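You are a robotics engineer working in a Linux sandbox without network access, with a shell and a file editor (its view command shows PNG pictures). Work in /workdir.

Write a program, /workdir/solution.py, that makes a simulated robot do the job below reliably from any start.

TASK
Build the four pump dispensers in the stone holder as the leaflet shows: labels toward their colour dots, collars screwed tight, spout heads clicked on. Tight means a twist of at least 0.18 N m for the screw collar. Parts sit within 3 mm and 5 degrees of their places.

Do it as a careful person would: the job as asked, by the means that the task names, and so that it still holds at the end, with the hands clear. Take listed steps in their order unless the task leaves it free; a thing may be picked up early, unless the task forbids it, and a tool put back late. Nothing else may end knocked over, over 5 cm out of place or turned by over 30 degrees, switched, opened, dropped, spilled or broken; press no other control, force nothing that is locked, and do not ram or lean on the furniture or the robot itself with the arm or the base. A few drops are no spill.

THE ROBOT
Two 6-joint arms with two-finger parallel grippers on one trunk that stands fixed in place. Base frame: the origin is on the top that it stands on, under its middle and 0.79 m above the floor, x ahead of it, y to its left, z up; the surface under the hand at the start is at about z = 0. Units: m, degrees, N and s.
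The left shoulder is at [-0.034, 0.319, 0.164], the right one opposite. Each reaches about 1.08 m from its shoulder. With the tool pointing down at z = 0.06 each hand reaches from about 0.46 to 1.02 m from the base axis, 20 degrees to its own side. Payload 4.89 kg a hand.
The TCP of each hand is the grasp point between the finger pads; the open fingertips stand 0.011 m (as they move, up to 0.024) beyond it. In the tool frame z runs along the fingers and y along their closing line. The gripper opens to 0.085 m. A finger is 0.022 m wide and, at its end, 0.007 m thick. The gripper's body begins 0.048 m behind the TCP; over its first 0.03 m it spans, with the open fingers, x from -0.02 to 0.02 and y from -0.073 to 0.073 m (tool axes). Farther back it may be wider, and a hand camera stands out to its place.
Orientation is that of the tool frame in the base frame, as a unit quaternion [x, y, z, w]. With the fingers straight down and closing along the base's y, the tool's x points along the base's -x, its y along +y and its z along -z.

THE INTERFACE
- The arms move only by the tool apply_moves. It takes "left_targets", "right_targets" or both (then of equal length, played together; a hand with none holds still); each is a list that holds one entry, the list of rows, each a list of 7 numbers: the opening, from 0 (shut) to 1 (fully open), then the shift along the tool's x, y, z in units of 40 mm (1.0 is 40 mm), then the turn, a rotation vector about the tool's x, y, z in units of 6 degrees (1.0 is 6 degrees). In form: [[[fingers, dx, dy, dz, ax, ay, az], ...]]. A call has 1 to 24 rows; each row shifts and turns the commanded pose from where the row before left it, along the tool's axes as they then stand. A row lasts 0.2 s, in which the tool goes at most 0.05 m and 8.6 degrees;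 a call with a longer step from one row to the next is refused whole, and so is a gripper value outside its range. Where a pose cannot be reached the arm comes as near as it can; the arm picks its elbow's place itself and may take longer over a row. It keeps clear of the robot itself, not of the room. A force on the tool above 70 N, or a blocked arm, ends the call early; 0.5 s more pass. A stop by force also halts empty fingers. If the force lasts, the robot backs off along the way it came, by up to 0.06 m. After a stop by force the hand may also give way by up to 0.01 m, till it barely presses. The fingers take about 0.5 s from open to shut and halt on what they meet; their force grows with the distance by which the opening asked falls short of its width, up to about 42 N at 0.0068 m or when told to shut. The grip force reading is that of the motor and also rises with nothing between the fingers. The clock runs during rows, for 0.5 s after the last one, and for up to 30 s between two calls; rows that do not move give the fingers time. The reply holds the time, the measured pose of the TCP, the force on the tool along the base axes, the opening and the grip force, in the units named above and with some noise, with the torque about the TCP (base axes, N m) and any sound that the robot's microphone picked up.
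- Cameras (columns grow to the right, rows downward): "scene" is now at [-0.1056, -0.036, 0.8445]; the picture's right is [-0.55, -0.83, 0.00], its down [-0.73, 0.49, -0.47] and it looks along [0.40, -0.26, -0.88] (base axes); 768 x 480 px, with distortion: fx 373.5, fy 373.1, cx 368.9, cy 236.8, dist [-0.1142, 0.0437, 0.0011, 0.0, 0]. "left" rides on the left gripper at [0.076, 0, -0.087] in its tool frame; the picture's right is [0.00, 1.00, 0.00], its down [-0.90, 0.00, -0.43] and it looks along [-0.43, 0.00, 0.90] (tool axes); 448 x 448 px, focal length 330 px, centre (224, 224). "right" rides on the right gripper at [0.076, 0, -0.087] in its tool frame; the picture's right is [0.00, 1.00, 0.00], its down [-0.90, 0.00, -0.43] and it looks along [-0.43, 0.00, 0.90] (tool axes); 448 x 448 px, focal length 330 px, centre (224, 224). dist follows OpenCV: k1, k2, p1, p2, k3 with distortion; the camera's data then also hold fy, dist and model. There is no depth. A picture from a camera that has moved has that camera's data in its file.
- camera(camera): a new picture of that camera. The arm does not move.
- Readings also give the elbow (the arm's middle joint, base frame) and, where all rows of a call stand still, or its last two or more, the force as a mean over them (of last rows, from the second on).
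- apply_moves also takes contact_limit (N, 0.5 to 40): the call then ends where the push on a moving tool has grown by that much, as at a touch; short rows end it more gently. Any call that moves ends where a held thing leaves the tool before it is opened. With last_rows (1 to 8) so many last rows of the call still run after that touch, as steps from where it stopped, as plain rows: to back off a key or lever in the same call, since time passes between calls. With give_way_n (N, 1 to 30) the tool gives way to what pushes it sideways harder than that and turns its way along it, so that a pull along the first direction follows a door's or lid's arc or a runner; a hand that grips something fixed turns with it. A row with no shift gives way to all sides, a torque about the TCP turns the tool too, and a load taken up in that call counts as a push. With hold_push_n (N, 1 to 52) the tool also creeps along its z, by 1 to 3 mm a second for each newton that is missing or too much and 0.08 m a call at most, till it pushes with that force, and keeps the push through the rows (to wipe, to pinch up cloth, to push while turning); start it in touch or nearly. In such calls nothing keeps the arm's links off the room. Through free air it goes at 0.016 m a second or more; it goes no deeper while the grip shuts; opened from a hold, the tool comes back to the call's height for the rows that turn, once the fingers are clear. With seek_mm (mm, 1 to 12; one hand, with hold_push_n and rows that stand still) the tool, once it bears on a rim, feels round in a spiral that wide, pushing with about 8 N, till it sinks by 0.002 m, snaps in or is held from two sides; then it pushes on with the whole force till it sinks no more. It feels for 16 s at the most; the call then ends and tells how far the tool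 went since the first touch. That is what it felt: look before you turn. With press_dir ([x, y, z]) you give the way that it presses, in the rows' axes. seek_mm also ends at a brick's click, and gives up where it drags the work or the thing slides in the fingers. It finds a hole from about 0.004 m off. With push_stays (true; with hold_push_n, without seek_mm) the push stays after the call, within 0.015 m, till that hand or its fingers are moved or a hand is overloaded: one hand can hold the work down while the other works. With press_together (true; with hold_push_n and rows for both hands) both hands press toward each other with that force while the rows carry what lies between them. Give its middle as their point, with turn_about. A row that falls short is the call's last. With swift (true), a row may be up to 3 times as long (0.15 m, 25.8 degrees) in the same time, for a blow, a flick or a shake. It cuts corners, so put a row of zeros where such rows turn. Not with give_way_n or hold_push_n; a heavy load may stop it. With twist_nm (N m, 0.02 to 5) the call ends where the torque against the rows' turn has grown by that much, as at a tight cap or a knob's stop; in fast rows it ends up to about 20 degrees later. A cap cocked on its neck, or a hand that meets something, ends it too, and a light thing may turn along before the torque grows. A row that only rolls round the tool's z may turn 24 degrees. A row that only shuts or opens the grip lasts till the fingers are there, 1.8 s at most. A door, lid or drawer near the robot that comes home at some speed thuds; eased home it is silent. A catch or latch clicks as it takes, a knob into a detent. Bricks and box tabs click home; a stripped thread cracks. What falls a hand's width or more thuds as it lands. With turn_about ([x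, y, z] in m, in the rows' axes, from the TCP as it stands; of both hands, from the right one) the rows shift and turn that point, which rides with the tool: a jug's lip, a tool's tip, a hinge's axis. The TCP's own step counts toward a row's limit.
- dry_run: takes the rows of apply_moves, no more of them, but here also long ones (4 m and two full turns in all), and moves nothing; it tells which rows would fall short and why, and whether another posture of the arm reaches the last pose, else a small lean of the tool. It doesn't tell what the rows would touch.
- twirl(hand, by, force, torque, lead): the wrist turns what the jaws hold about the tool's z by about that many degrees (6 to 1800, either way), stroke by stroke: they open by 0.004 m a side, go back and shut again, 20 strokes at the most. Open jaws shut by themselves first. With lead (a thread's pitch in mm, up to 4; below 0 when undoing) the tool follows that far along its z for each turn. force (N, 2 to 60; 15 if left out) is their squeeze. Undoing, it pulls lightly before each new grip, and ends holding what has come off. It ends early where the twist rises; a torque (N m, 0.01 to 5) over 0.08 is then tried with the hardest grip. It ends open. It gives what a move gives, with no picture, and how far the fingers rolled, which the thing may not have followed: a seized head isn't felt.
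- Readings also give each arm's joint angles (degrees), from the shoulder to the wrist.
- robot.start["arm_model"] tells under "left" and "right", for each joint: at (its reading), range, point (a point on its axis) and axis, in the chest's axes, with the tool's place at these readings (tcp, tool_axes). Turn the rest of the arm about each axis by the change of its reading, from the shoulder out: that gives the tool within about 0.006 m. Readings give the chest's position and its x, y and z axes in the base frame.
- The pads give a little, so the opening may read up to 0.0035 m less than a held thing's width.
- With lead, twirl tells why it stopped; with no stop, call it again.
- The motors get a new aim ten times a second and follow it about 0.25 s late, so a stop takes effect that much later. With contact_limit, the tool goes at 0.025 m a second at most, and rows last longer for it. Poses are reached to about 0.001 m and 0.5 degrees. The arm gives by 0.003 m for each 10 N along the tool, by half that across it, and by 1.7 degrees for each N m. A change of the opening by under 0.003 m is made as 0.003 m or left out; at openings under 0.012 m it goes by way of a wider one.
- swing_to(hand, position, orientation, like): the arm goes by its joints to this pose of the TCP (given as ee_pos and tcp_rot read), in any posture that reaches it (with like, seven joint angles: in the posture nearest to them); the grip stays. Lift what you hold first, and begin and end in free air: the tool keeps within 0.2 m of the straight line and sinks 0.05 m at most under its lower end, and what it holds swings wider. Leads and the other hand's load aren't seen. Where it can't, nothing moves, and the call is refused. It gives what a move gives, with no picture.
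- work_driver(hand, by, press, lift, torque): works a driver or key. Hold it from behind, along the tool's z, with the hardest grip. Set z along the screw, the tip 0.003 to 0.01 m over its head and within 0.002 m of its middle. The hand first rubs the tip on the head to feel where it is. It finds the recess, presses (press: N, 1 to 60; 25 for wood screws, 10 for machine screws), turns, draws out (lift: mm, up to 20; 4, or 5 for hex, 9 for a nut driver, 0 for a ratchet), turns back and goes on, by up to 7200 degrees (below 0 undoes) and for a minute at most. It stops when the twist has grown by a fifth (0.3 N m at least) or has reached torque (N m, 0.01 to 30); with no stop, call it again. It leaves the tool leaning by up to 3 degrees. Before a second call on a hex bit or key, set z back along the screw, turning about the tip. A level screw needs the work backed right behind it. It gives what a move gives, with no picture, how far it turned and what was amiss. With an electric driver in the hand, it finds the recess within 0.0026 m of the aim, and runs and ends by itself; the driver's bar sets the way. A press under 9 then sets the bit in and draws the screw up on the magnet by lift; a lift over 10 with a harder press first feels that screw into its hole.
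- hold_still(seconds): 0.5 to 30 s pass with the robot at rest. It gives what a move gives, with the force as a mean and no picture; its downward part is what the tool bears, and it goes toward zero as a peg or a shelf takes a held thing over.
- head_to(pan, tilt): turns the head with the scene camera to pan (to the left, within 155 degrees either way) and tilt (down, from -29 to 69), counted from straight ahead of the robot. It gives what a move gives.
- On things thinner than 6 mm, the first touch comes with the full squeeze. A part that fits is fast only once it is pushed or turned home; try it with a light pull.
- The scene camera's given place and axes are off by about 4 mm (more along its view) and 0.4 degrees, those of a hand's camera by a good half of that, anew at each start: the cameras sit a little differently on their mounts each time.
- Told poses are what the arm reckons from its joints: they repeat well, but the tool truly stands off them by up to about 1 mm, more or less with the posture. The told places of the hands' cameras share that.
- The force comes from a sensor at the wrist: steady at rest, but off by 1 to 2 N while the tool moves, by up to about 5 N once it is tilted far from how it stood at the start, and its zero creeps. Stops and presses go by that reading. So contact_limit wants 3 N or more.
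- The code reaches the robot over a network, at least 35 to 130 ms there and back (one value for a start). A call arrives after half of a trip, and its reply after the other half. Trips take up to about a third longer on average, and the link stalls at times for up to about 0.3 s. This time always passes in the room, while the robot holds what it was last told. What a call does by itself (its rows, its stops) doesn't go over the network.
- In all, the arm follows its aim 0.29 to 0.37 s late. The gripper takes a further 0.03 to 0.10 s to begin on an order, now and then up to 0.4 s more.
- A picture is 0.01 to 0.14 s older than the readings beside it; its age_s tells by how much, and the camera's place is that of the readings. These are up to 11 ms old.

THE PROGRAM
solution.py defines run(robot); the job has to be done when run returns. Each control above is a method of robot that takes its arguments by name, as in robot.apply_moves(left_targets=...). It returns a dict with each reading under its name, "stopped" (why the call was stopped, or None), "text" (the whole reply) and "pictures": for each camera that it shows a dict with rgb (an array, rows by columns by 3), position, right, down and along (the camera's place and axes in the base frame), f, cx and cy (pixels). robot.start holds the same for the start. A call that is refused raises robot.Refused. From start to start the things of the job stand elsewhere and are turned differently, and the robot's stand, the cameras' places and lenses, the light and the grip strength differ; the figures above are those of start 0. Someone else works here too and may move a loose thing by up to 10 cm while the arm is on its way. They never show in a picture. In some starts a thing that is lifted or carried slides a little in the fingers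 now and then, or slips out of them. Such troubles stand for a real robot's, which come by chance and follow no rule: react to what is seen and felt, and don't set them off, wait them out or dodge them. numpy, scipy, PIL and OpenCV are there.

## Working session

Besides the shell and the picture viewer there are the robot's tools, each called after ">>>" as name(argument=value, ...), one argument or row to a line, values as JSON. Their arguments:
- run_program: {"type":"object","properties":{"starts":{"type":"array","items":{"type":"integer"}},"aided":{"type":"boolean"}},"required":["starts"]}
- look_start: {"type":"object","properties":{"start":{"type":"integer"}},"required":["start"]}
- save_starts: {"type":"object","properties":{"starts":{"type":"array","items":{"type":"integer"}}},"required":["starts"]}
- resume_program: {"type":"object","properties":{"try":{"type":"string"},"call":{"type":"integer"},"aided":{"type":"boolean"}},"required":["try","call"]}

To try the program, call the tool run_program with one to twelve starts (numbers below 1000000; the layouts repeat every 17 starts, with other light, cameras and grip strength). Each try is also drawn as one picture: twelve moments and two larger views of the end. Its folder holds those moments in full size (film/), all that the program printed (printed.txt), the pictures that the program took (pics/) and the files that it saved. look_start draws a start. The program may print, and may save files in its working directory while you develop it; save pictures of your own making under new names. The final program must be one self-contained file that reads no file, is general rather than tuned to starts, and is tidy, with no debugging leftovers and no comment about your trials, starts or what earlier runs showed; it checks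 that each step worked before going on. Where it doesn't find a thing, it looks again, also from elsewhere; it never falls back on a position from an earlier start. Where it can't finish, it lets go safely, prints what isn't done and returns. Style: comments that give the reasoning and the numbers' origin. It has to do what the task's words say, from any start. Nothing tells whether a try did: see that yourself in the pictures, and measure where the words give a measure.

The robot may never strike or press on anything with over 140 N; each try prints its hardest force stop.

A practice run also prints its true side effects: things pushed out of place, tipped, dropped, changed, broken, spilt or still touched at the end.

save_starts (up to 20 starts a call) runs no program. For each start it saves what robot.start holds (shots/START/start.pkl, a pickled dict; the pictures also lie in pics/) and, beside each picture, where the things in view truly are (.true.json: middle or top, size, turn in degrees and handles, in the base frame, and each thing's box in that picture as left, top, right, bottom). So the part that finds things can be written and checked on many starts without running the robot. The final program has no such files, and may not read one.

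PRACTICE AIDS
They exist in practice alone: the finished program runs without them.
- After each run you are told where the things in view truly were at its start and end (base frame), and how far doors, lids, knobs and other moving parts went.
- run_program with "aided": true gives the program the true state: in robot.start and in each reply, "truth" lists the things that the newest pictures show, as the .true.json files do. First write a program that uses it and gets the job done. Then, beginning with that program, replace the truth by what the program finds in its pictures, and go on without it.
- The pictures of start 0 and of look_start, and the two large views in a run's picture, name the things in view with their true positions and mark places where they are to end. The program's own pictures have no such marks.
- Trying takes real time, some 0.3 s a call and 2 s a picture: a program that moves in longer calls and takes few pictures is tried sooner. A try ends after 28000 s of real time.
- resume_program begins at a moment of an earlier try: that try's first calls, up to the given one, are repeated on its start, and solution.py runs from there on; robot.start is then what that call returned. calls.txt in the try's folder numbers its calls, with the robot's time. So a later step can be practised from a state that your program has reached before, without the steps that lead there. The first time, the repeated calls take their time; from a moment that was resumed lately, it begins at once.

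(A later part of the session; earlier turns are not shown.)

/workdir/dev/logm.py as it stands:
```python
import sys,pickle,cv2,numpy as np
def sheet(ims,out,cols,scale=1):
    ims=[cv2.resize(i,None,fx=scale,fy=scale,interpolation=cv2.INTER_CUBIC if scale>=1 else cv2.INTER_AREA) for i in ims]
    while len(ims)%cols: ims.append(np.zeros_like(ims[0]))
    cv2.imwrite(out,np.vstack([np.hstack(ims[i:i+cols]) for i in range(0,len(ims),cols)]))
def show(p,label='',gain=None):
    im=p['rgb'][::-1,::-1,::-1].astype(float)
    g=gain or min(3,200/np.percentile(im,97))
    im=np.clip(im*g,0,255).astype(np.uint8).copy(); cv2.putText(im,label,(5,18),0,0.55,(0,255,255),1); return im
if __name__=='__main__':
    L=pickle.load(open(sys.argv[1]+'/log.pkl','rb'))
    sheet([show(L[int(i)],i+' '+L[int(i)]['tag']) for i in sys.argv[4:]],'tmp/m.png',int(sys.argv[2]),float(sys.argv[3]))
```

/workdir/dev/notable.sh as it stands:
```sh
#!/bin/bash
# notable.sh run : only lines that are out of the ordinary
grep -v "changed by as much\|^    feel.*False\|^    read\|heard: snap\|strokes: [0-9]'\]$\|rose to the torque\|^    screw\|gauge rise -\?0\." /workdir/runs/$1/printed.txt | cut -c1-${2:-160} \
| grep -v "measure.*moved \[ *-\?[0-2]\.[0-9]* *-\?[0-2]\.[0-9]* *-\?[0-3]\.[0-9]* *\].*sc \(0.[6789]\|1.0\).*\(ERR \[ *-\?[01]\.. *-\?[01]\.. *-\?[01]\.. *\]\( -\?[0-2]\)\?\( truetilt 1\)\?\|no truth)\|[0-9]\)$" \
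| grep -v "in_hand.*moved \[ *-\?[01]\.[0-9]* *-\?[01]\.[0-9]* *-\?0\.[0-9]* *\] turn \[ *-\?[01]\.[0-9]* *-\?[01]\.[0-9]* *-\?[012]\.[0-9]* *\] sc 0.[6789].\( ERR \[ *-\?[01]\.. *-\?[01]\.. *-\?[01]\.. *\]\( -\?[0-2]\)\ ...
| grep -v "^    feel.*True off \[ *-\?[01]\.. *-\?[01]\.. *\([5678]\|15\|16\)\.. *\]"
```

View /workdir/tmp/m.png

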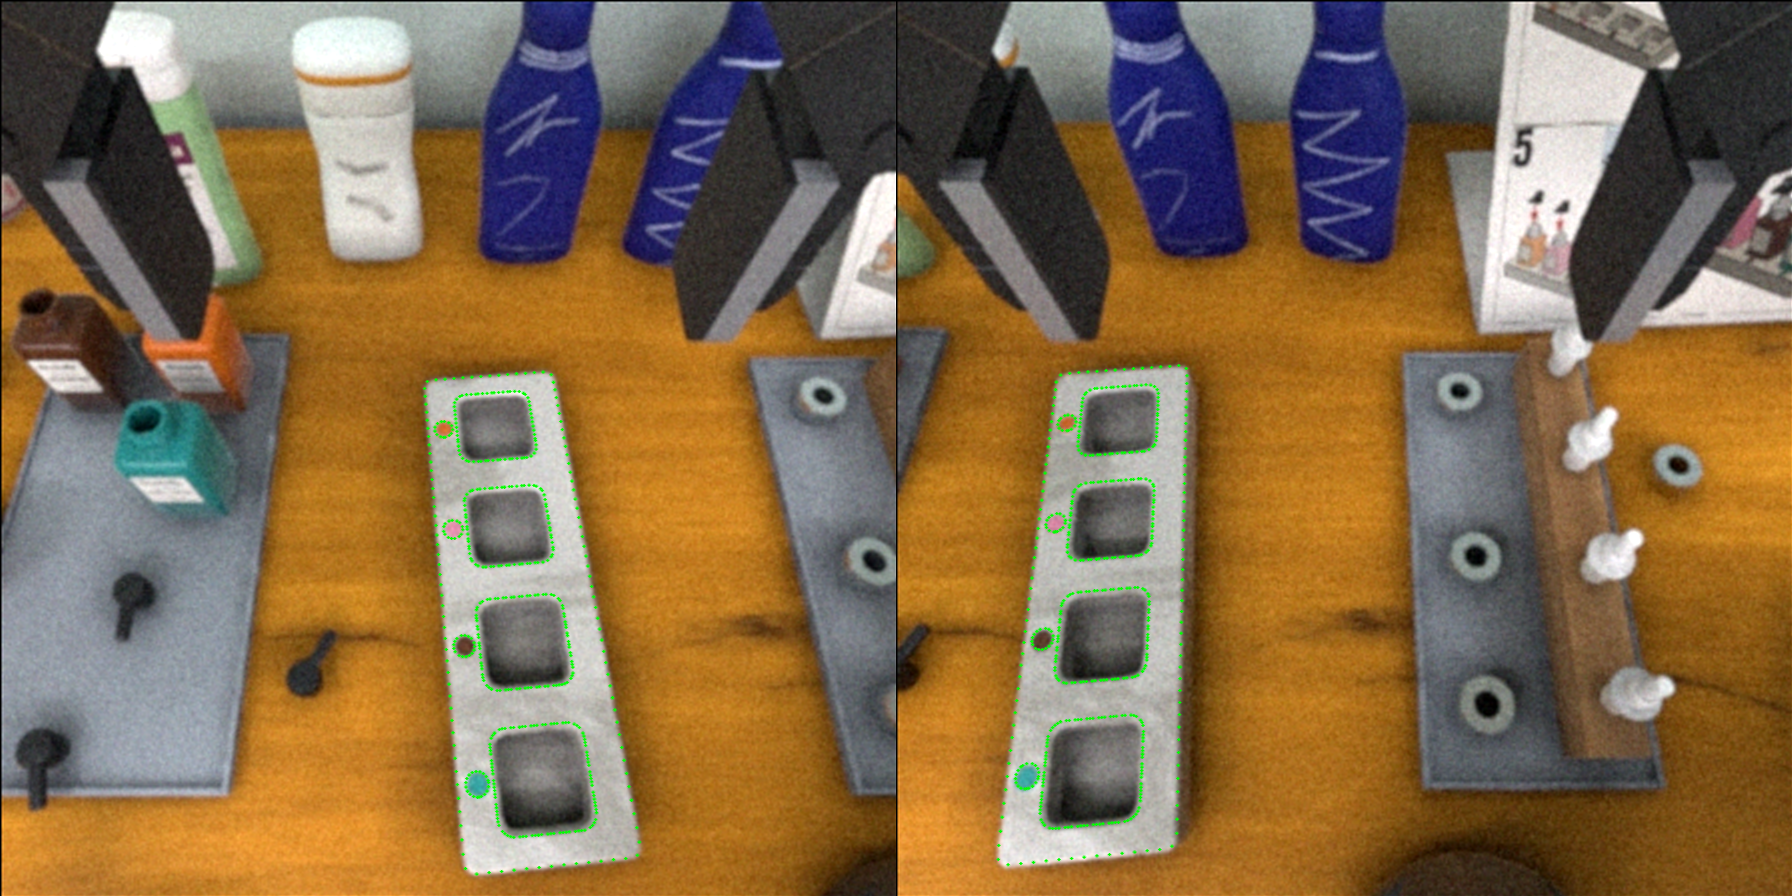

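```bash
cd /workdir; for r in runs/024_*; do echo == $r; grep -A1 "search holder" $r/printed.txt | grep "holder \["; for k in holder bottle pump collar head; do echo -n "$k: "; grep "measure.* $k moved" $r/printed.txt | sed 's/.*sc \([0-9.]*\).*/\1/' | sort -n | head -6 | tr '\n' ' '; echo; done; echo -n "inhand: ";  grep "in_hand" $r/printed.txt | sed 's/.*sc \([0-9.]*\).*/\1/' | sort -n | head -6 | tr '\n' ' '; echo; grep -c NONE $r/printed.txt; done
```

```text
== runs/024_start14
      holder [ 249.  -248.9   -0. ] y13 sc 0.63
holder: 0.65 0.69 0.73 0.78 0.87 
bottle: 0.63 0.70 0.74 0.75 0.76 0.79 
pump: 0.74 0.76 0.81 0.81 0.82 0.83 
collar: 0.75 0.77 0.82 0.83 0.84 0.84 
head: 0.78 0.80 0.81 0.82 0.85 0.85 
inhand: 0.64 0.65 0.65 0.65 0.67 0.69 
1
== runs/024_start16
      holder [ 297.4 -243.5    0. ] y163 sc 0.62
holder: 0.66 0.68 0.79 0.81 0.81 
bottle: 0.58 0.73 0.80 0.82 0.82 0.84 
pump: 0.70 0.75 0.77 0.78 0.79 0.81 
collar: 0.76 0.77 0.82 0.83 0.83 0.84 
head: 0.79 0.83 0.84 0.84 0.86 0.86 
inhand: 0.53 0.62 0.63 0.65 0.67 0.68 
0
== runs/024_start2
holder: 
bottle: 
pump: 
collar: 
head: 
inhand: 
0
== runs/024_start5
      holder [ 285.3 -173.8    0. ] y172 sc 0.69
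holder: 0.67 0.70 0.81 0.85 0.85 
bottle: 0.68 0.77 0.78 0.78 0.81 0.82 
pump: 0.72 0.78 0.78 0.80 0.82 0.83 
collar: 0.63 0.75 0.80 0.80 0.81 0.81 
head: 0.58 0.60 0.60 0.67 0.67 0.74 
inhand: 0.66 0.68 0.69 0.70 0.72 0.72 
1
== runs/024_start7
      holder [ 299.6 -296.7    0. ] y178 sc 0.69
holder: 0.70 0.79 0.80 0.82 0.85 
bottle: 0.67 0.78 0.80 0.80 0.83 0.83 
pump: 0.74 0.80 0.81 0.81 0.81 0.81 
collar: 0.73 0.79 0.83 0.84 0.84 0.84 
head: 0.61 0.71 0.73 0.75 0.81 0.82 
inhand: 0.62 0.71 0.71 0.71 0.72 0.73 
1
== runs/024_start9
      holder [ 317.5 -255.5    0. ] y172 sc 0.58
holder: 0.64 0.65 0.77 0.82 0.91 
bottle: 0.67 0.73 0.74 0.75 0.76 0.80 
pump: 0.71 0.72 0.78 0.79 0.81 0.84 
collar: 0.74 0.78 0.79 0.80 0.81 0.86 
head: 0.69 0.77 0.78 0.83 0.85 0.86 
inhand: 0.54 0.62 0.62 0.64 0.68 0.68 
0
```

```bash
cd /workdir; for s in 7 14; do echo ==== $s; dev/notable.sh 024_start$s 150; done
```

```text
==== 7
cameras {'left': (np.float64(0.97), array([ 3.3,  2.8, -2.5])), 'right': (np.float64(0.92), array([-2.9, -0.5,  2.8]))}
  search holder pic[0, 1, 2, 3, 4] 13s 
      holder [ 299.6 -296.7    0. ] y178 sc 0.69
  search bottle pic[0, 1, 2, 3, 4] 14s 
      bottle [341.4  55.8   6. ] y89 sc 0.82
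      bottle [340.5 -22.1   6.1] y1 sc 0.77
      bottle [418.9  55.    4.7] y1 sc 0.67
  search pump pic[0, 1, 2, 3, 4] 2s 
      pump [ 272.6 -494.7    6.9] y0 sc 0.85
      pump [ 339.  -494.7    7.2] y0 sc 0.84
      pump [ 205.9 -494.3    7.4] y0 sc 0.84
      pump [ 405.8 -494.8    7.1] y0 sc 0.59
  search collar pic[0, 1, 2, 3, 4] 3s 
      collar [ 214.  -451.6    5.5] y0 sc 0.88
      collar [ 343.1 -419.1    8. ] y0 sc 0.86
      collar [ 271.9 -435.4    6.7] y0 sc 0.82
      collar [ 338.3 -548.6   -1.1] y0 sc 0.82
  search head pic[0, 1, 2, 3, 4] 14s 
      head [ 213.1 -129.9    0.1] y-47 sc 0.88
      head [268.6  85.8   5.3] y-24 sc 0.87
      head [268.6 -20.4   5.6] y-28 sc 0.85
      head [193.8  36.1   5.8] y163 sc 0.85
    dots holder [ 299.5 -295.7    0. ] y178  ERR [0.5 0.3 0. ] -0 [[174, 112, 24], [139, 96, 111], [123, 90, 74], [69, 127, 126]]
  search bottle pic[7, 8, 9, 10, 11, 12, 13] 17s 
      bottle [417.8 -21.9   6.4] y1 sc 0.74
PICK #40 t146 left bottle [417.5 -22.2   6. ] y-92 heading 178 lean 0 cost 14 -> 0 bottle [ 401.4 -299.7   10. ] y178 cpu 76 real 260
PICK #60 t184 left bottle [341.4  55.8   6. ] y-91 heading 89 lean 0 cost 15 -> 1 bottle [ 333.3 -296.9   10. ] y178 cpu 79 real 314
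    feel #77 t218 True off [-0.6 -0.4 24.8] f [-0.5 -0.6 -1.4] w 43.9
      #78 t226 apply_moves ['the left tool went since the first touch: [-0.0023, 0.0027, 0.0007]', 'stopped in row 2 (left hand): it sank and bears ag
    seek #78 t226 [ 330.8 -294.9   80.5]
PICK #81 t229 left bottle [418.9  55.    4.7] y-89 heading 91 lean 0 cost 4 -> 2 bottle [ 266.1 -294.6   10. ] y178 cpu 83 real 365
    feel #98 t264 True off [-0.7 -0.1 23.7] f [-2.4  0.1 -2.5] w 43.9
      #99 t284 apply_moves ['the left tool went since the first touch: [-0.0012, 0.0011, 0.0001]']
    seek #99 t284 [ 264.7 -293.    80.7]
    spots [[399, -134], [324, -119], [294, -164], [339, -164], [414, -179], [160, -104], [249, -194], [324, 60], [204, -194], [160, -194]]
PICK #105 t308 right collar [ 338.3 -548.6   -1.1] y0 heading 110 lean 0 cost 3 -> None collar [ 400.  -134.8    3. ] y90 cpu 100 real 451
    feel #115 t333 True off [ 0.3 -0.2  4.2] f [-0.7  0.1  1.7] w 46.1
    feel #122 t349 True off [-1.  -0.2 12.2] f [0.4 0.  1.6] w 30.5
PICK #124 t352 left bottle [340.5 -22.1   6.1] y-89 heading 91 lean 0 cost 3 -> 3 bottle [ 197.9 -291.6   10. ] y178 cpu 118 real 507
PICK #146 t417 right pump [ 405.8 -494.8    7.1] y0 heading 210 lean 15 cost 13 -> 0 pump [ 401.  -298.1   33. ] y-43 cpu 126 real 564
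PICK #169 t469 right pump [ 339.  -494.7    7.2] y0 heading 200 lean 25 cost 21 -> 1 pump [ 333.1 -294.9   33. ] y-23 cpu 134 real 609
PICK #187 t504 left pump [ 272.6 -494.7    6.9] y0 heading 250 lean 25 cost 24 -> 2 pump [ 265.1 -291.7   33. ] y-83 cpu 145 real 648
PICK #210 t561 left pump [ 205.9 -494.3    7.4] y0 heading 220 lean 35 cost 31 -> 3 pump [ 197.2 -288.6   33. ] y-53 cpu 156 real 702
PICK #230 t603 left collar [ 399.  -135.1    0.2] y90 heading 130 lean 0 cost 0 -> 0 collar [ 401.  -298.1   91. ] y87 cpu 160 real 742
    feel #247 t634 True off [ 0.5  0.1 19.6] f [-0.8  0.3  1.4] w 30.0
PICK #250 t636 left collar [ 343.1 -419.1    8. ] y0 heading 120 lean 0 cost 3 -> 1 collar [ 333.1 -294.9   91. ] y-3 cpu 165 real 780
PICK #269 t668 left collar [ 271.9 -435.4    6.7] y0 heading 230 lean 15 cost 14 -> 2 collar [ 265.1 -291.7   91. ] y-113 cpu 169 real 809
    in_hand pic73 moved [-0.4  0.4  1.8] turn [0.  0.3 0. ] sc 0.78 ERR [0.3 0.2 1.9]
    feel #285 t700 True off [ 0.3  0.1 17.5] f [0.7 0.3 0.4] w 30.0
PICK #288 t702 left collar [ 214.  -451.6    5.5] y0 heading 240 lean 25 cost 35 -> 3 collar [ 197.2 -288.6   91. ] y-103 cpu 174 real 845
PICK #308 t739 left head [193.8  36.1   5.8] y163 heading 433 lean 0 cost 2 -> 0 head [ 401.  -298.1  122.5] y177 cpu 178 real 880
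PICK #332 t778 left head [ 213.1 -129.9    0.1] y-47 heading 223 lean 0 cost 3 -> 1 head [ 333.1 -294.9  122.5] y177 cpu 184 real 935
PICK #356 t823 left head [268.6  85.8   5.3] y-24 heading 246 lean 0 cost 3 -> 2 head [ 265.1 -291.7  122.5] y177 cpu 190 real 989
PICK #380 t866 left head [268.6 -20.4   5.6] y-28 heading 242 lean 0 cost 3 -> 3 head [ 197.2 -288.6  122.5] y177 cpu 195 real 1049
    measure pic[98, 99] head [268.7 -20.    6. ] y-28 -> NONE (no truth)
Trouble: a head is not where it was.
  TIDY #385 t879 [268.4 -19.7  67.8]
  search head pic[100] 2s 
      head [315.2 -10.    4. ] y8 sc 0.86
PICK #388 t882 left head [315.2 -10.    4. ] y8 heading 278 lean 0 cost 4 -> 3 head [ 197.2 -288.6  122.5] y177 cpu 199 real 1064
STRAIGHTEN #411 t923 head [ 197.1 -288.7  122.5] y174
All four dispensers are built.
END #424 t944 cpu 206 real 1130
==== 14
cameras {'left': (np.float64(0.99), array([-1.4, -0.1,  1.7])), 'right': (np.float64(0.95), array([-0.9, -0.8, -0.4]))}
  search holder pic[0, 1, 2, 3, 4] 13s 
      holder [ 249.  -248.9   -0. ] y13 sc 0.63
  search bottle pic[0, 1, 2, 3, 4] 13s 
      bottle [345.7   2.7   7. ] y1 sc 0.85
      bottle [423.1 -75.2   7.5] y0 sc 0.73
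      bottle [345.5 -75.4   7.5] y1 sc 0.72
  search pump pic[0, 1, 2, 3, 4] 2s 
      pump [ 276.6 -549.1   10.9] y0 sc 0.84
      pump [ 342.6 -545.9   11. ] y0 sc 0.84
      pump [ 210.7 -552.7   11. ] y0 sc 0.82
      pump [ 409.2 -542.8    9.9] y0 sc 0.59
  search collar pic[0, 1, 2, 3, 4] 2s 
      collar [ 375.1 -476.1    8.1] y0 sc 0.88
      collar [ 423.5 -476.1    8.8] y0 sc 0.86
      collar [ 272.6 -505.9    7.9] y0 sc 0.82
      collar [ 209.2 -480.5    7. ] y0 sc 0.65
  search head pic[0, 1, 2, 3, 4] 14s 
      head [184.7  67.4   0.1] y146 sc 0.84
      head [275.8 -75.3   6.5] y-89 sc 0.82
      head [217.8 -52.2   6.3] y-69 sc 0.81
      head [275.9  28.8   5.4] y-22 sc 0.76
    dots holder [ 248.3 -248.9   -0. ] y13  ERR [ 0.3 -0.9  0. ] -1 [[180, 119, 33], [145, 104, 120], [135, 98, 68], [48, 145, 142]]
  search bottle pic[7, 8, 9, 10, 11, 12, 13] 14s 
      bottle [422.7   2.1   2. ] y1 sc 0.81
    measure pic[14] bottle moved [-0.7  0.9  4. ] -1 sc 0.83 ERR [ 0.1 -1.  -0.5] 90
PICK #40 t133 left bottle [345.5 -75.4   7.5] y-89 heading 1 lean 0 cost 14 -> 3 bottle [ 347.5 -225.1   10. ] y13 cpu 66 real 242
PICK #61 t176 left bottle [423.    4.6   6. ] y-92 heading 88 lean 0 cost 16 -> 2 bottle [ 281.4 -240.6   10. ] y13 cpu 69 real 297
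      #72 t195 apply_moves ['heard: thud', 'stopped in row 8 (left hand): the held thing left the tool; the commanded pose is now the measured one', '
Trouble: a bottle slipped out of the fingers.
  TIDY #73 t196 [421.9   3.5 197.7]
  search bottle pic[24] 3s 
      bottle [422.3   3.4   4.4] y-1 sc 0.82
    measure pic[25, 26] bottle [422.2   3.9   6. ] y0 -> NONE ERR [ 0.2 -0.1 -0.5] 91
Trouble: a bottle's label is not to be seen.
  TIDY #82 t212 [388.6 -28.5 211.1]
  search bottle pic[27] 4s 
      bottle [422.5   4.8   4.6] y89 sc 0.74
    measure pic[28] bottle moved [ 4.3 -4.5 -4.6] 4 sc 0.75 ERR [ 4.7 -3.7 -6.5] -176
PICK #87 t223 left bottle [426.7   0.3   0. ] y-87 heading 93 lean 0 cost 16 -> 2 bottle [ 281.4 -240.6   10. ] y13 cpu 80 real 363
    measure pic[29] bottle moved [-4.1  3.1  6. ] -4 sc 0.79 ERR [ 0.6 -0.6 -0.5] -0
    in_hand pic32 moved [-0.2  0.6 -5.6] turn [-0.2 -0.4  1.5] sc 0.80 ERR [ 1.1 -0.3  0.5] -1
PICK #107 t260 left bottle [345.7   2.7   7. ] y-89 heading 91 lean 0 cost 3 -> 1 bottle [ 215.4 -256.5   10. ] y13 cpu 89 real 404
PICK #127 t305 left bottle [423.1 -75.2   7.5] y-90 heading 90 lean 0 cost 5 -> 0 bottle [ 149.1 -272.5   10. ] y14 cpu 112 real 464
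PICK #147 t363 left pump [ 276.6 -549.1   10.9] y0 heading 250 lean 35 cost 33 -> 3 pump [ 347.5 -225.3   33. ] y-76 cpu 127 real 524
PICK #166 t409 left pump [ 342.6 -545.9   11. ] y0 heading 260 lean 35 cost 35 -> 2 pump [ 281.4 -241.2   33. ] y-96 cpu 140 real 570
    in_hand pic52 moved [-0.2 -0.2  1. ] turn [0.1 0.2 0.1] sc 0.76 ERR [ 0.5 -0.5  0.1] truetilt 1
PICK #186 t456 left pump [ 210.7 -552.7   11. ] y0 heading 240 lean 45 cost 39 -> 1 pump [ 215.2 -257.1   33. ] y-76 cpu 158 real 625
PICK #205 t506 left pump [ 409.2 -542.8    9.9] y0 heading 280 lean 35 cost 40 -> 0 pump [ 149.1 -273.    33. ] y-126 cpu 169 real 671
PICK #224 t551 left collar [ 375.1 -476.1    8.1] y0 heading 320 lean 15 cost 22 -> 3 collar [ 347.5 -225.3   91. ] y164 cpu 172 real 714
    in_hand pic67 moved [-0.2  0.3  2.9] turn [0.1 0.2 0. ] sc 0.75 ERR [ 0.1 -0.2  2.3]
    feel #242 t587 True off [ 0.7  0.2 18.3] f [0.5 0.  1. ] w 29.7
PICK #245 t590 left collar [ 272.6 -505.9    7.9] y0 heading 260 lean 25 cost 25 -> 2 collar [ 281.4 -241.2   91. ] y-136 cpu 176 real 758
    in_hand pic72 moved [-0.1  0.1  1.4] turn [-0.   0.5 -0. ] sc 0.80 ERR [ 1.  -0.2  0.8] truetilt 1
PICK #265 t627 left collar [ 209.2 -480.5    7. ] y0 heading 220 lean 25 cost 25 -> 1 collar [ 215.2 -257.1   91. ] y-106 cpu 182 real 803
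    in_hand pic77 moved [-0.2  0.7  1.3] turn [-0.1  2.3 -0.1] sc 0.79 ERR [ 0.2 -0.4  0.1] truetilt 2
    feel #281 t660 True off [-0.5  0.6 18.5] f [ 0.3 -0.2 -1.1] w 29.7
PICK #284 t663 left collar [ 423.5 -476.1    8.8] y0 heading 330 lean 25 cost 27 -> 0 collar [ 149.1 -273.    91. ] y174 cpu 187 real 839
    feel #302 t701 True off [-0.2 -0.2 18.2] f [ 0.5  0.2 -1.4] w 30.5
PICK #305 t704 left head [275.9  28.8   5.4] y-22 heading 68 lean 0 cost 2 -> 3 head [ 347.5 -225.3  122.5] y14 cpu 192 real 880
PICK #329 t742 left head [184.7  67.4   0.1] y146 heading 236 lean 0 cost 2 -> 2 head [ 281.4 -241.2  122.5] y14 cpu 197 real 934
    in_hand pic93 moved [-0.2  0.1  0.2] turn [ 0.3 -0.1  0.2] sc 0.85 ERR [ 0.1 -0.6  0.4] -0 truetilt 2
    in_hand pic94 moved [-0.2 -0.1  0.1] turn [ 0.6 -0.2 -0. ] sc 0.84 ERR [ 0.1 -0.6  0.2] -1 truetilt 2
    feel #350 t782 True off [-0.1  0.2 17.3] f [-0.1 -0.1 -0.4] w 19.9
    feel #351 t783 True off [ 0.1 -0.9  9.2] f [-0.6  0.4  1.6] w 19.9
PICK #354 t786 left head [275.8 -75.3   6.5] y-89 heading 1 lean 0 cost 3 -> 1 head [ 215.2 -257.1  122.5] y14 cpu 204 real 994
PICK #377 t824 left head [217.8 -52.2   6.3] y-69 heading 21 lean 0 cost 2 -> 0 head [ 149.1 -273.   122.5] y14 cpu 208 real 1042
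All four dispensers are built.
END #403 t869 cpu 213 real 1100
```

```bash
cd /workdir; for s in 5 9 16; do echo ==== $s; dev/notable.sh 024_start$s 150 | grep -v "^PICK\|^      \(bottle\|pump\|collar\|head\) "; done; sed -n '/PICK #61/,/PICK #107/p' runs/024_start14/printed.txt | cut -c1-200; python3 dev/logm.py runs/024_start14 4 1 21 22 23 24 25 26 27 28
```

```text
==== 5
cameras {'left': (np.float64(0.99), array([-0.2,  0.1,  2.1])), 'right': (np.float64(0.97), array([ 0.7,  1.7, -0.7]))}
  search holder pic[0, 1, 2, 3, 4] 12s 
      holder [ 285.3 -173.8    0. ] y172 sc 0.69
  search bottle pic[0, 1, 2, 3, 4] 11s 
  search pump pic[0, 1, 2, 3, 4] 3s 
  search collar pic[0, 1, 2, 3, 4] 2s 
  search head pic[0, 1, 2, 3, 4] 13s 
    dots holder [ 285.  -174.2    0. ] y-8  ERR [ 0.  -0.2  0. ] -0 [[192, 124, 23], [145, 103, 117], [127, 93, 67], [48, 133, 131]]
    measure pic[12] bottle moved [-4.8 -2.7  0.4] 2 sc 0.81 ERR [-0.4 -2.6 -6.5] 3
    measure pic[12, 13] bottle moved [0.2 2.4 6. ] -4 sc 0.77 ERR [-0.3 -0.2 -0.5] -1
    feel #191 t379 True off [-0.1 -0.4 19.3] f [ 0.5  0.5 -0.2] w 29.6
    feel #230 t449 True off [ 0.7 -0.8 18.7] f [ 0.3 -0.3 -0.4] w 29.6
    feel #242 t477 True off [ 0.2 -0.4  1. ] f [1.1 0.9 1.1] w 46.0
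    in_hand pic65 moved [-1.3 -0.6 -0. ] turn [0.1 5.2 0. ] sc 0.81 ERR [-0.8 -0.1 -0.7] truetilt 1
    feel #252 t493 True off [ 0.6  0.2 20.6] f [0.1 1.7 0.3] w 30.0
    in_hand pic77 moved [ 0.1 -0.1  0. ] turn [0.2 0.3 0.2] sc 0.79 ERR [-0.   0.3 -0.3] -1 truetilt 2
    measure pic[78] head moved [1.2 0.5 0. ] 4 sc 0.58 ERR [ 0.9  0.  -0.5] 3 truetilt 1
    measure pic[85, 86] head [279.7 213.1   0. ] y117 -> NONE (no truth)
Trouble: a head is not where it was.
  TIDY #328 t609 [279.7 213.2  61.7]
  search head pic[87] 2s 
STRAIGHTEN #359 t669 head [ 251.3 -169.6  122.5] y-4
STRAIGHTEN #368 t681 head [ 318.6 -178.   122.5] y-4
STRAIGHTEN #378 t693 head [ 318.5 -178.8  122.5] y-4
STRAIGHTEN #388 t705 head [ 386.2 -188.2  122.5] y-4
All four dispensers are built.
END #402 t729 cpu 136 real 899
==== 9
cameras {'left': (np.float64(0.99), array([ 3.5, -1.4, -0.3])), 'right': (np.float64(0.92), array([-0.1, -0.4, -1.9]))}
  search holder pic[0, 1, 2, 3, 4] 13s 
      holder [ 317.5 -255.5    0. ] y172 sc 0.58
  search bottle pic[0, 1, 2, 3, 4] 12s 
  search pump pic[0, 1, 2, 3, 4] 2s 
  search collar pic[0, 1, 2, 3, 4] 3s 
  search head pic[0, 1, 2, 3, 4] 13s 
    dots holder [ 316.8 -255.2    0. ] y-8  ERR [-0.2 -0.2  0. ] -0 [[172, 114, 34], [139, 99, 120], [128, 94, 68], [39, 138, 141]]
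    in_hand pic10 moved [-0.3 -0.2 -4.1] turn [-0.2  0.2  0.2] sc 0.86 ERR [-0.5  0.1 -0.3] -1 truetilt 1
    spots [[399, -133], [354, -118], [354, -28], [160, -343], [354, 46], [324, -148], [204, -343], [369, -163], [414, -178], [294, -118]]
    feel #75 t176 True off [ 0.7  0.8 12. ] f [ 0.7 -0.2  1.7] w 44.0
    in_hand pic23 moved [ 2.3  1.9 -0.4] turn [-0.7 -1.5  0.3] sc 0.76 ERR [ 1.7  0.9 -0.8] -0 truetilt 1
    spots [[399, -133], [369, 46], [324, -133], [354, -28], [160, -343], [414, 46], [204, -343], [369, -163], [414, -178], [294, -343]]
    feel #113 t249 True off [ 0.6  0.6 12.2] f [ 0.8 -0.6  1.6] w 44.0
    in_hand pic33 moved [ 0.3  0.2 -2.4] turn [-0.2 -0.  -0. ] sc 0.81 ERR [ 0.3 -0.3 -0.2] -1
    measure pic[45, 46] pump moved [ 0.2 -0.   0. ] 0 sc 0.85 ERR [-1.  0.  0.]
    in_hand pic47 moved [ 1.4 -0.3  0. ] turn [-0.8 -0.3 -0.2] sc 0.54 ERR [-0.7 -0.6  0. ] truetilt 2
    feel #231 t460 True off [-0.5 -0.1 19. ] f [0.2 0.7 0.3] w 29.5
    in_hand pic68 moved [0.1 0.  1.2] turn [0.  1.3 0. ] sc 0.86 ERR [-0.5 -0.7  1.4] truetilt 1
    in_hand pic73 moved [0.3 0.2 1.5] turn [-0.1 -0.8 -0.1] sc 0.77 ERR [ 0.6 -0.3  0.9] truetilt 1
    measure pic[74] collar moved [ 1.2 -1.2  0. ] 0 sc 0.92 ERR [-0. -1.  0.]
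    in_hand pic79 moved [ 0.1  0.1 -0.1] turn [0.1 0.  0. ] sc 0.84 ERR [-0.2  0.1  0.1] 0 truetilt 2
Trouble: the fingers did not close on a head.
  TIDY #327 t612 [228.1  34.6  33.3]
  search head pic[83] 3s 
    in_hand pic88 moved [ 0. -0. -0.] turn [-0.1 -0.1 -0.5] sc 0.79 ERR [-0.6 -0.3 -1. ] 0 truetilt 2
    in_hand pic92 moved [ 0.3 -1.6  0.1] turn [-0.4  0.7 -1.6] sc 0.76 ERR [-0.2 -1.8 -2. ] -0 truetilt 2
    in_hand pic100 moved [ 0.   0.1 -0.1] turn [0.  0.1 0.1] sc 0.83 ERR [ 0.2  0.1 -0.5] 0 truetilt 2
    feel #399 t731 True off [-0.1 -0.2 14.9] f [-0.1 -0.3  0. ] w 20.1
All four dispensers are built.
END #406 t743 cpu 130 real 928
==== 16
cameras {'left': (np.float64(0.99), array([-1.1,  0.1, -2.4])), 'right': (np.float64(0.99), array([1.1, 2.9, 0.5]))}
  search holder pic[0, 1, 2, 3, 4] 14s 
      holder [ 297.4 -243.5    0. ] y163 sc 0.62
  search bottle pic[0, 1, 2, 3, 4] 11s 
  search pump pic[0, 1, 2, 3, 4] 3s 
  search collar pic[0, 1, 2, 3, 4] 3s 
  search head pic[0, 1, 2, 3, 4] 14s 
    dots holder [ 297.  -242.5    0. ] y-17  ERR [ 0.  -0.5  0. ] 0 [[169, 112, 37], [136, 100, 119], [126, 91, 70], [37, 138, 139]]
    in_hand pic26 moved [ -0.1   0.2 -14. ] turn [-0.1  0.2  0.2] sc 0.84 ERR [ 0.4 -0.7 -0.6] -0 truetilt 1
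    in_hand pic40 moved [-0.1 -0.5  0. ] turn [-0.  -0.1 -0. ] sc 0.53 ERR [-0.3 -0.5  0. ]
    measure pic[41] bottle moved [-0.4  0.7  0. ] -1 sc 0.58 ERR [-0.3  0.3 -0.5] -0
    in_hand pic45 moved [1.1 0.2 0. ] turn [-0.7 -0.5 -0.3] sc 0.67 ERR [-1.1 -1.   0. ] truetilt 2
    feel #196 t393 True off [ 0.5  0.3 19.4] f [-0.2  0.   0.4] w 30.0
    feel #216 t427 True off [-0.5  0.  21.1] f [ 0.  -0.3  0. ] w 30.0
    feel #236 t460 True off [-0.3 -0.4 18.9] f [-0.8 -1.2 -1.1] w 29.7
    in_hand pic72 moved [0.  0.1 0.1] turn [0.1 0.2 0.1] sc 0.78 ERR [-0.2  0.1 -0.6] -0 truetilt 2
All four dispensers are built.
END #357 t666 cpu 118 real 826
PICK #61 t176 left bottle [423.    4.6   6. ] y-92 heading 88 lean 0 cost 16 -> 2 bottle [ 281.4 -240.6   10. ] y13 cpu 69 real 297
    measure pic[21] bottle moved [-0.7 -0.5  0. ] 1 sc 0.82 ERR [ 0.3  0.1 -0.5] -1
    feel #64 t183 False off [0.2 0.2 0.9] f [ 0.1 -0.1  0.1] w 60.5
    measure pic[21, 22] bottle moved [-0.2 -0.5  0. ] -0 sc 0.74 ERR [ 0.1 -0.5 -0.5] -1
    feel #67 t186 False off [-0.2  0.5 -0.2] f [-0.1  0.1  0. ] w 60.5
    feel #69 t190 False off [ 0.1 -0.   0.3] f [ 0.3  0.2 -0.1] w 60.5
    in_hand pic23 moved [ 0.4 -1.2  0.4] turn [-0.3 -0.9 -0.5] sc 0.67 ERR [ 0.4 -0.9 -0.1] -1
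      #72 t195 apply_moves ['heard: thud', 'stopped in row 8 (left hand): the held thing left the tool; the commanded pose is now the measured one', 'stopped in row 8 (left hand): the held thing left 
Trouble: a bottle slipped out of the fingers.
  TIDY #73 t196 [421.9   3.5 197.7]
  search bottle pic[24] 3s 
      bottle [422.3   3.4   4.4] y-1 sc 0.82
    read bottle [422.3   3.4   4.4] y-1 False None
    measure pic[25] bottle moved [-0.1  0.4  1.6] 2 sc 0.80 ERR [ 0.2 -0.1 -0.5] 91
    read bottle [422.2   3.9   6. ] y0 False None
    measure pic[25, 26] bottle [422.2   3.9   6. ] y0 -> NONE ERR [ 0.2 -0.1 -0.5] 91
Trouble: a bottle's label is not to be seen.
  TIDY #82 t212 [388.6 -28.5 211.1]
  search bottle pic[27] 4s 
      bottle [422.5   4.8   4.6] y89 sc 0.74
    read bottle [422.5   4.8   4.6] y89 False None
    measure pic[28] bottle moved [ 4.3 -4.5 -4.6] 4 sc 0.75 ERR [ 4.7 -3.7 -6.5] -176
    read bottle [426.7   0.3   0. ] y-87 True [131  95  64]
PICK #87 t223 left bottle [426.7   0.3   0. ] y-87 heading 93 lean 0 cost 16 -> 2 bottle [ 281.4 -240.6   10. ] y13 cpu 80 real 363
    measure pic[29] bottle moved [-4.1  3.1  6. ] -4 sc 0.79 ERR [ 0.6 -0.6 -0.5] -0
    feel #90 t230 False off [ 0.7 -0.7  0.4] f [ 0.3  0.2 -0.2] w 59.9
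    measure pic[29, 30] bottle moved [-0.1  0.1 -0. ] -0 sc 0.70 ERR [ 0.5 -0.5 -0.5] -0
    feel #93 t233 False off [-0.1  0.1 -0.6] f [ 0.3  0.2 -0.1] w 59.9
    feel #95 t237 False off [-0.3 -0.7 -0.3] f [ 0.2  0.3 -0.1] w 59.9
    in_hand pic31 moved [-0.5 -0.6 -0. ] turn [ 0.5 -0.3 -0.6] sc 0.65 ERR [ 0.8 -0.9 -0.5] 0
    in_hand pic32 moved [-0.2  0.6 -5.6] turn [-0.2 -0.4  1.5] sc 0.80 ERR [ 1.1 -0.3  0.5] -1
    measure pic[32] holder moved [ 0.1 -0.1  0. ] 0 sc 0.87 ERR [ 0.4 -0.6  0. ] -1
    feel #102 t254 False off [-1.  -0.2 -0.7] f [ 0.5  0.1 -0.5] w 44.0
    feel #104 t257 True off [ 0.5 -0.2  8. ] f [ 0.7 -0.2  1. ] w 44.0
    measure pic[33] bottle moved [-0.8 -0.4 -0. ] 1 sc 0.91 ERR [ 0.7 -1.1 -0.5] -1
PICK #107 t260 left bottle [345.7   2.7   7. ] y-89 heading 91 lean 0 cost 3 -> 1 bottle [ 215.4 -256.5   10. ] y13 cpu 89 real 404
```

View /workdir/tmp/m.png

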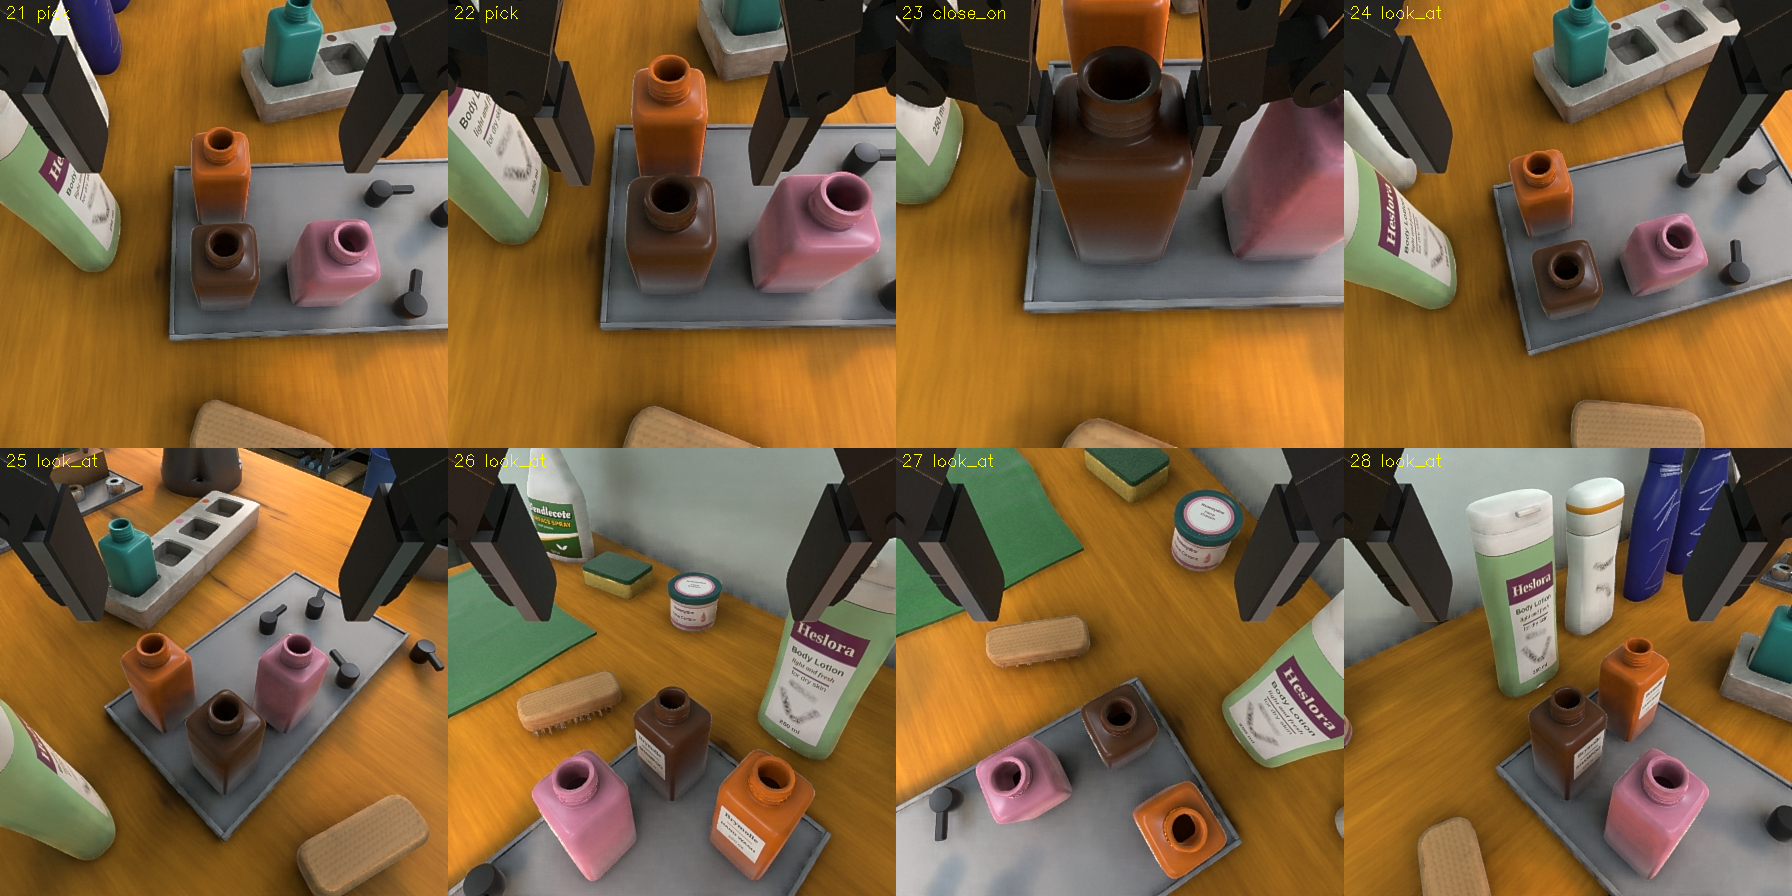

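```bash
cd /workdir; sed -n '/PICK #40/,/PICK #105/p' runs/024_start7/printed.txt | cut -c1-260 | grep -v "feel.*False"; grep -n "measure pic\[\(78\|84\|93\|97\|99\|101\)\]" runs/024_start5/printed.txt;  python3 dev/logm.py runs/024_start5 4 1 78 84 93 94 95 96 97 101
```

```text
PICK #40 t146 left bottle [417.5 -22.2   6. ] y-92 heading 178 lean 0 cost 14 -> 0 bottle [ 401.4 -299.7   10. ] y178 cpu 76 real 260
    measure pic[16] bottle moved [ 0.1 -0.1  0. ] 2 sc 0.84 ERR [ 0.6 -0.3 -0.5] 1
    measure pic[16, 17] bottle moved [ 0. -0.  0.] -1 sc 0.80 ERR [ 0.7 -0.3 -0.5] 1
    in_hand pic18 moved [0.8 0.1 0.1] turn [-0.  -0.5 -0.3] sc 0.83 ERR [ 1.   0.3 -0.4] 1
    in_hand pic19 moved [-0.1  0.3  0.2] turn [0.1 0.1 0.1] sc 0.81 ERR [ 0.1 -0.3 -0. ] 1 truetilt 1
    measure pic[19] holder moved [-0.2  0.2  0. ] -0 sc 0.82 ERR [0.3 0.5 0. ] -0
    feel #57 t181 True off [ 0.1 -0.5  7.3] f [-0.4 -0.2  1.1] w 43.9
    measure pic[20] bottle moved [0.2 0.1 0. ] -1 sc 0.95 ERR [-0.5  0.6 -0.5] -1
PICK #60 t184 left bottle [341.4  55.8   6. ] y-91 heading 89 lean 0 cost 15 -> 1 bottle [ 333.3 -296.9   10. ] y178 cpu 79 real 314
    measure pic[21] bottle moved [-0.1  0.9 -0. ] 0 sc 0.83 ERR [ 0.2 -0.3 -0.5] -0
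    measure pic[21, 22] bottle moved [ 0. -0.  0.] -0 sc 0.85 ERR [ 0.3 -0.4 -0.5] -0
    in_hand pic23 moved [ 0.1 -0.8  0.3] turn [ 0.2 -0.4 -1.3] sc 0.78 ERR [ 0.4 -0.8 -0.2] 1
    in_hand pic24 moved [0.1 0.1 0.1] turn [ 0.1 -0.2 -0.3] sc 0.78 ERR [0.2 0.1 1. ] 1 truetilt 1
    measure pic[24] holder moved [ 0.8 -0.4  0. ] -0 sc 0.70 ERR [1.1 0.1 0. ] -0
    feel #77 t218 True off [-0.6 -0.4 24.8] f [-0.5 -0.6 -1.4] w 43.9
      #78 t226 apply_moves ['the left tool went since the first touch: [-0.0023, 0.0027, 0.0007]', 'stopped in row 2 (left hand): it sank and bears again, or is held from two sides; the commanded pose is now th', 'stopped in row 2 (left hand): it sank and bear
    seek #78 t226 [ 330.8 -294.9   80.5]
    measure pic[25] bottle moved [-0.8  0.8  0. ] -1 sc 0.84 ERR [ 0.3  0.5 -0.5] -1
PICK #81 t229 left bottle [418.9  55.    4.7] y-89 heading 91 lean 0 cost 4 -> 2 bottle [ 266.1 -294.6   10. ] y178 cpu 83 real 365
    measure pic[26] bottle moved [-0.7  1.1  1.3] -2 sc 0.85 ERR [ 0.2  0.2 -0.5] 0
    measure pic[26, 27] bottle moved [-0.1 -0.7 -0. ] -0 sc 0.78 ERR [ 0.2 -0.5 -0.5] -0
    in_hand pic28 moved [-0.1 -0.9  0. ] turn [ 0.1 -0.8  0.3] sc 0.73 ERR [ 0.5 -0.8 -0.5] -0
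    in_hand pic29 moved [ 0.   0.  -0.8] turn [-0.1  0.3 -1.6] sc 0.75 ERR [-1.1  0.3 -0.2] 0 truetilt 1
    measure pic[29] holder moved [-0.3  0.6  0. ] 0 sc 0.80 ERR [0.9 0.7 0. ] -0
    feel #98 t264 True off [-0.7 -0.1 23.7] f [-2.4  0.1 -2.5] w 43.9
      #99 t284 apply_moves ['the left tool went since the first touch: [-0.0012, 0.0011, 0.0001]']
    seek #99 t284 [ 264.7 -293.    80.7]
    measure pic[30] bottle moved [-1.   1.7  0. ] -1 sc 0.91 ERR [-0.2 -0.3 -0.5] -0
    spots [[399, -134], [324, -119], [294, -164], [339, -164], [414, -179], [160, -104], [249, -194], [324, 60], [204, -194], [160, -194]]
PICK #105 t308 right collar [ 338.3 -548.6   -1.1] y0 heading 110 lean 0 cost 3 -> None collar [ 400.  -134.8    3. ] y90 cpu 100 real 451
205:    measure pic[78] head moved [1.2 0.5 0. ] 4 sc 0.58 ERR [ 0.9  0.  -0.5] 3 truetilt 1
221:    measure pic[84] head moved [ 1.2 -0.4  0. ] 4 sc 0.67 ERR [ 0.6 -0.5 -0.5] 4 truetilt 1
245:    measure pic[93] head moved [0.1 0.2 0. ] 1 sc 0.60 ERR [ 0.1  0.4 -0.5] 1 truetilt 1
253:    measure pic[97] head moved [ 0.3 -0.6  0. ] 4 sc 0.67 ERR [ 0.7 -0.7 -0.5] 4 truetilt 1
257:    measure pic[99] head moved [ 0.2 -0.7  0. ] 1 sc 0.78 ERR [ 0.4 -0.3 -0.5] 0
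261:    measure pic[101] head moved [ 0.  -0.9  0. ] 1 sc 0.77 ERR [ 0.1  0.2 -0.5] 0
```

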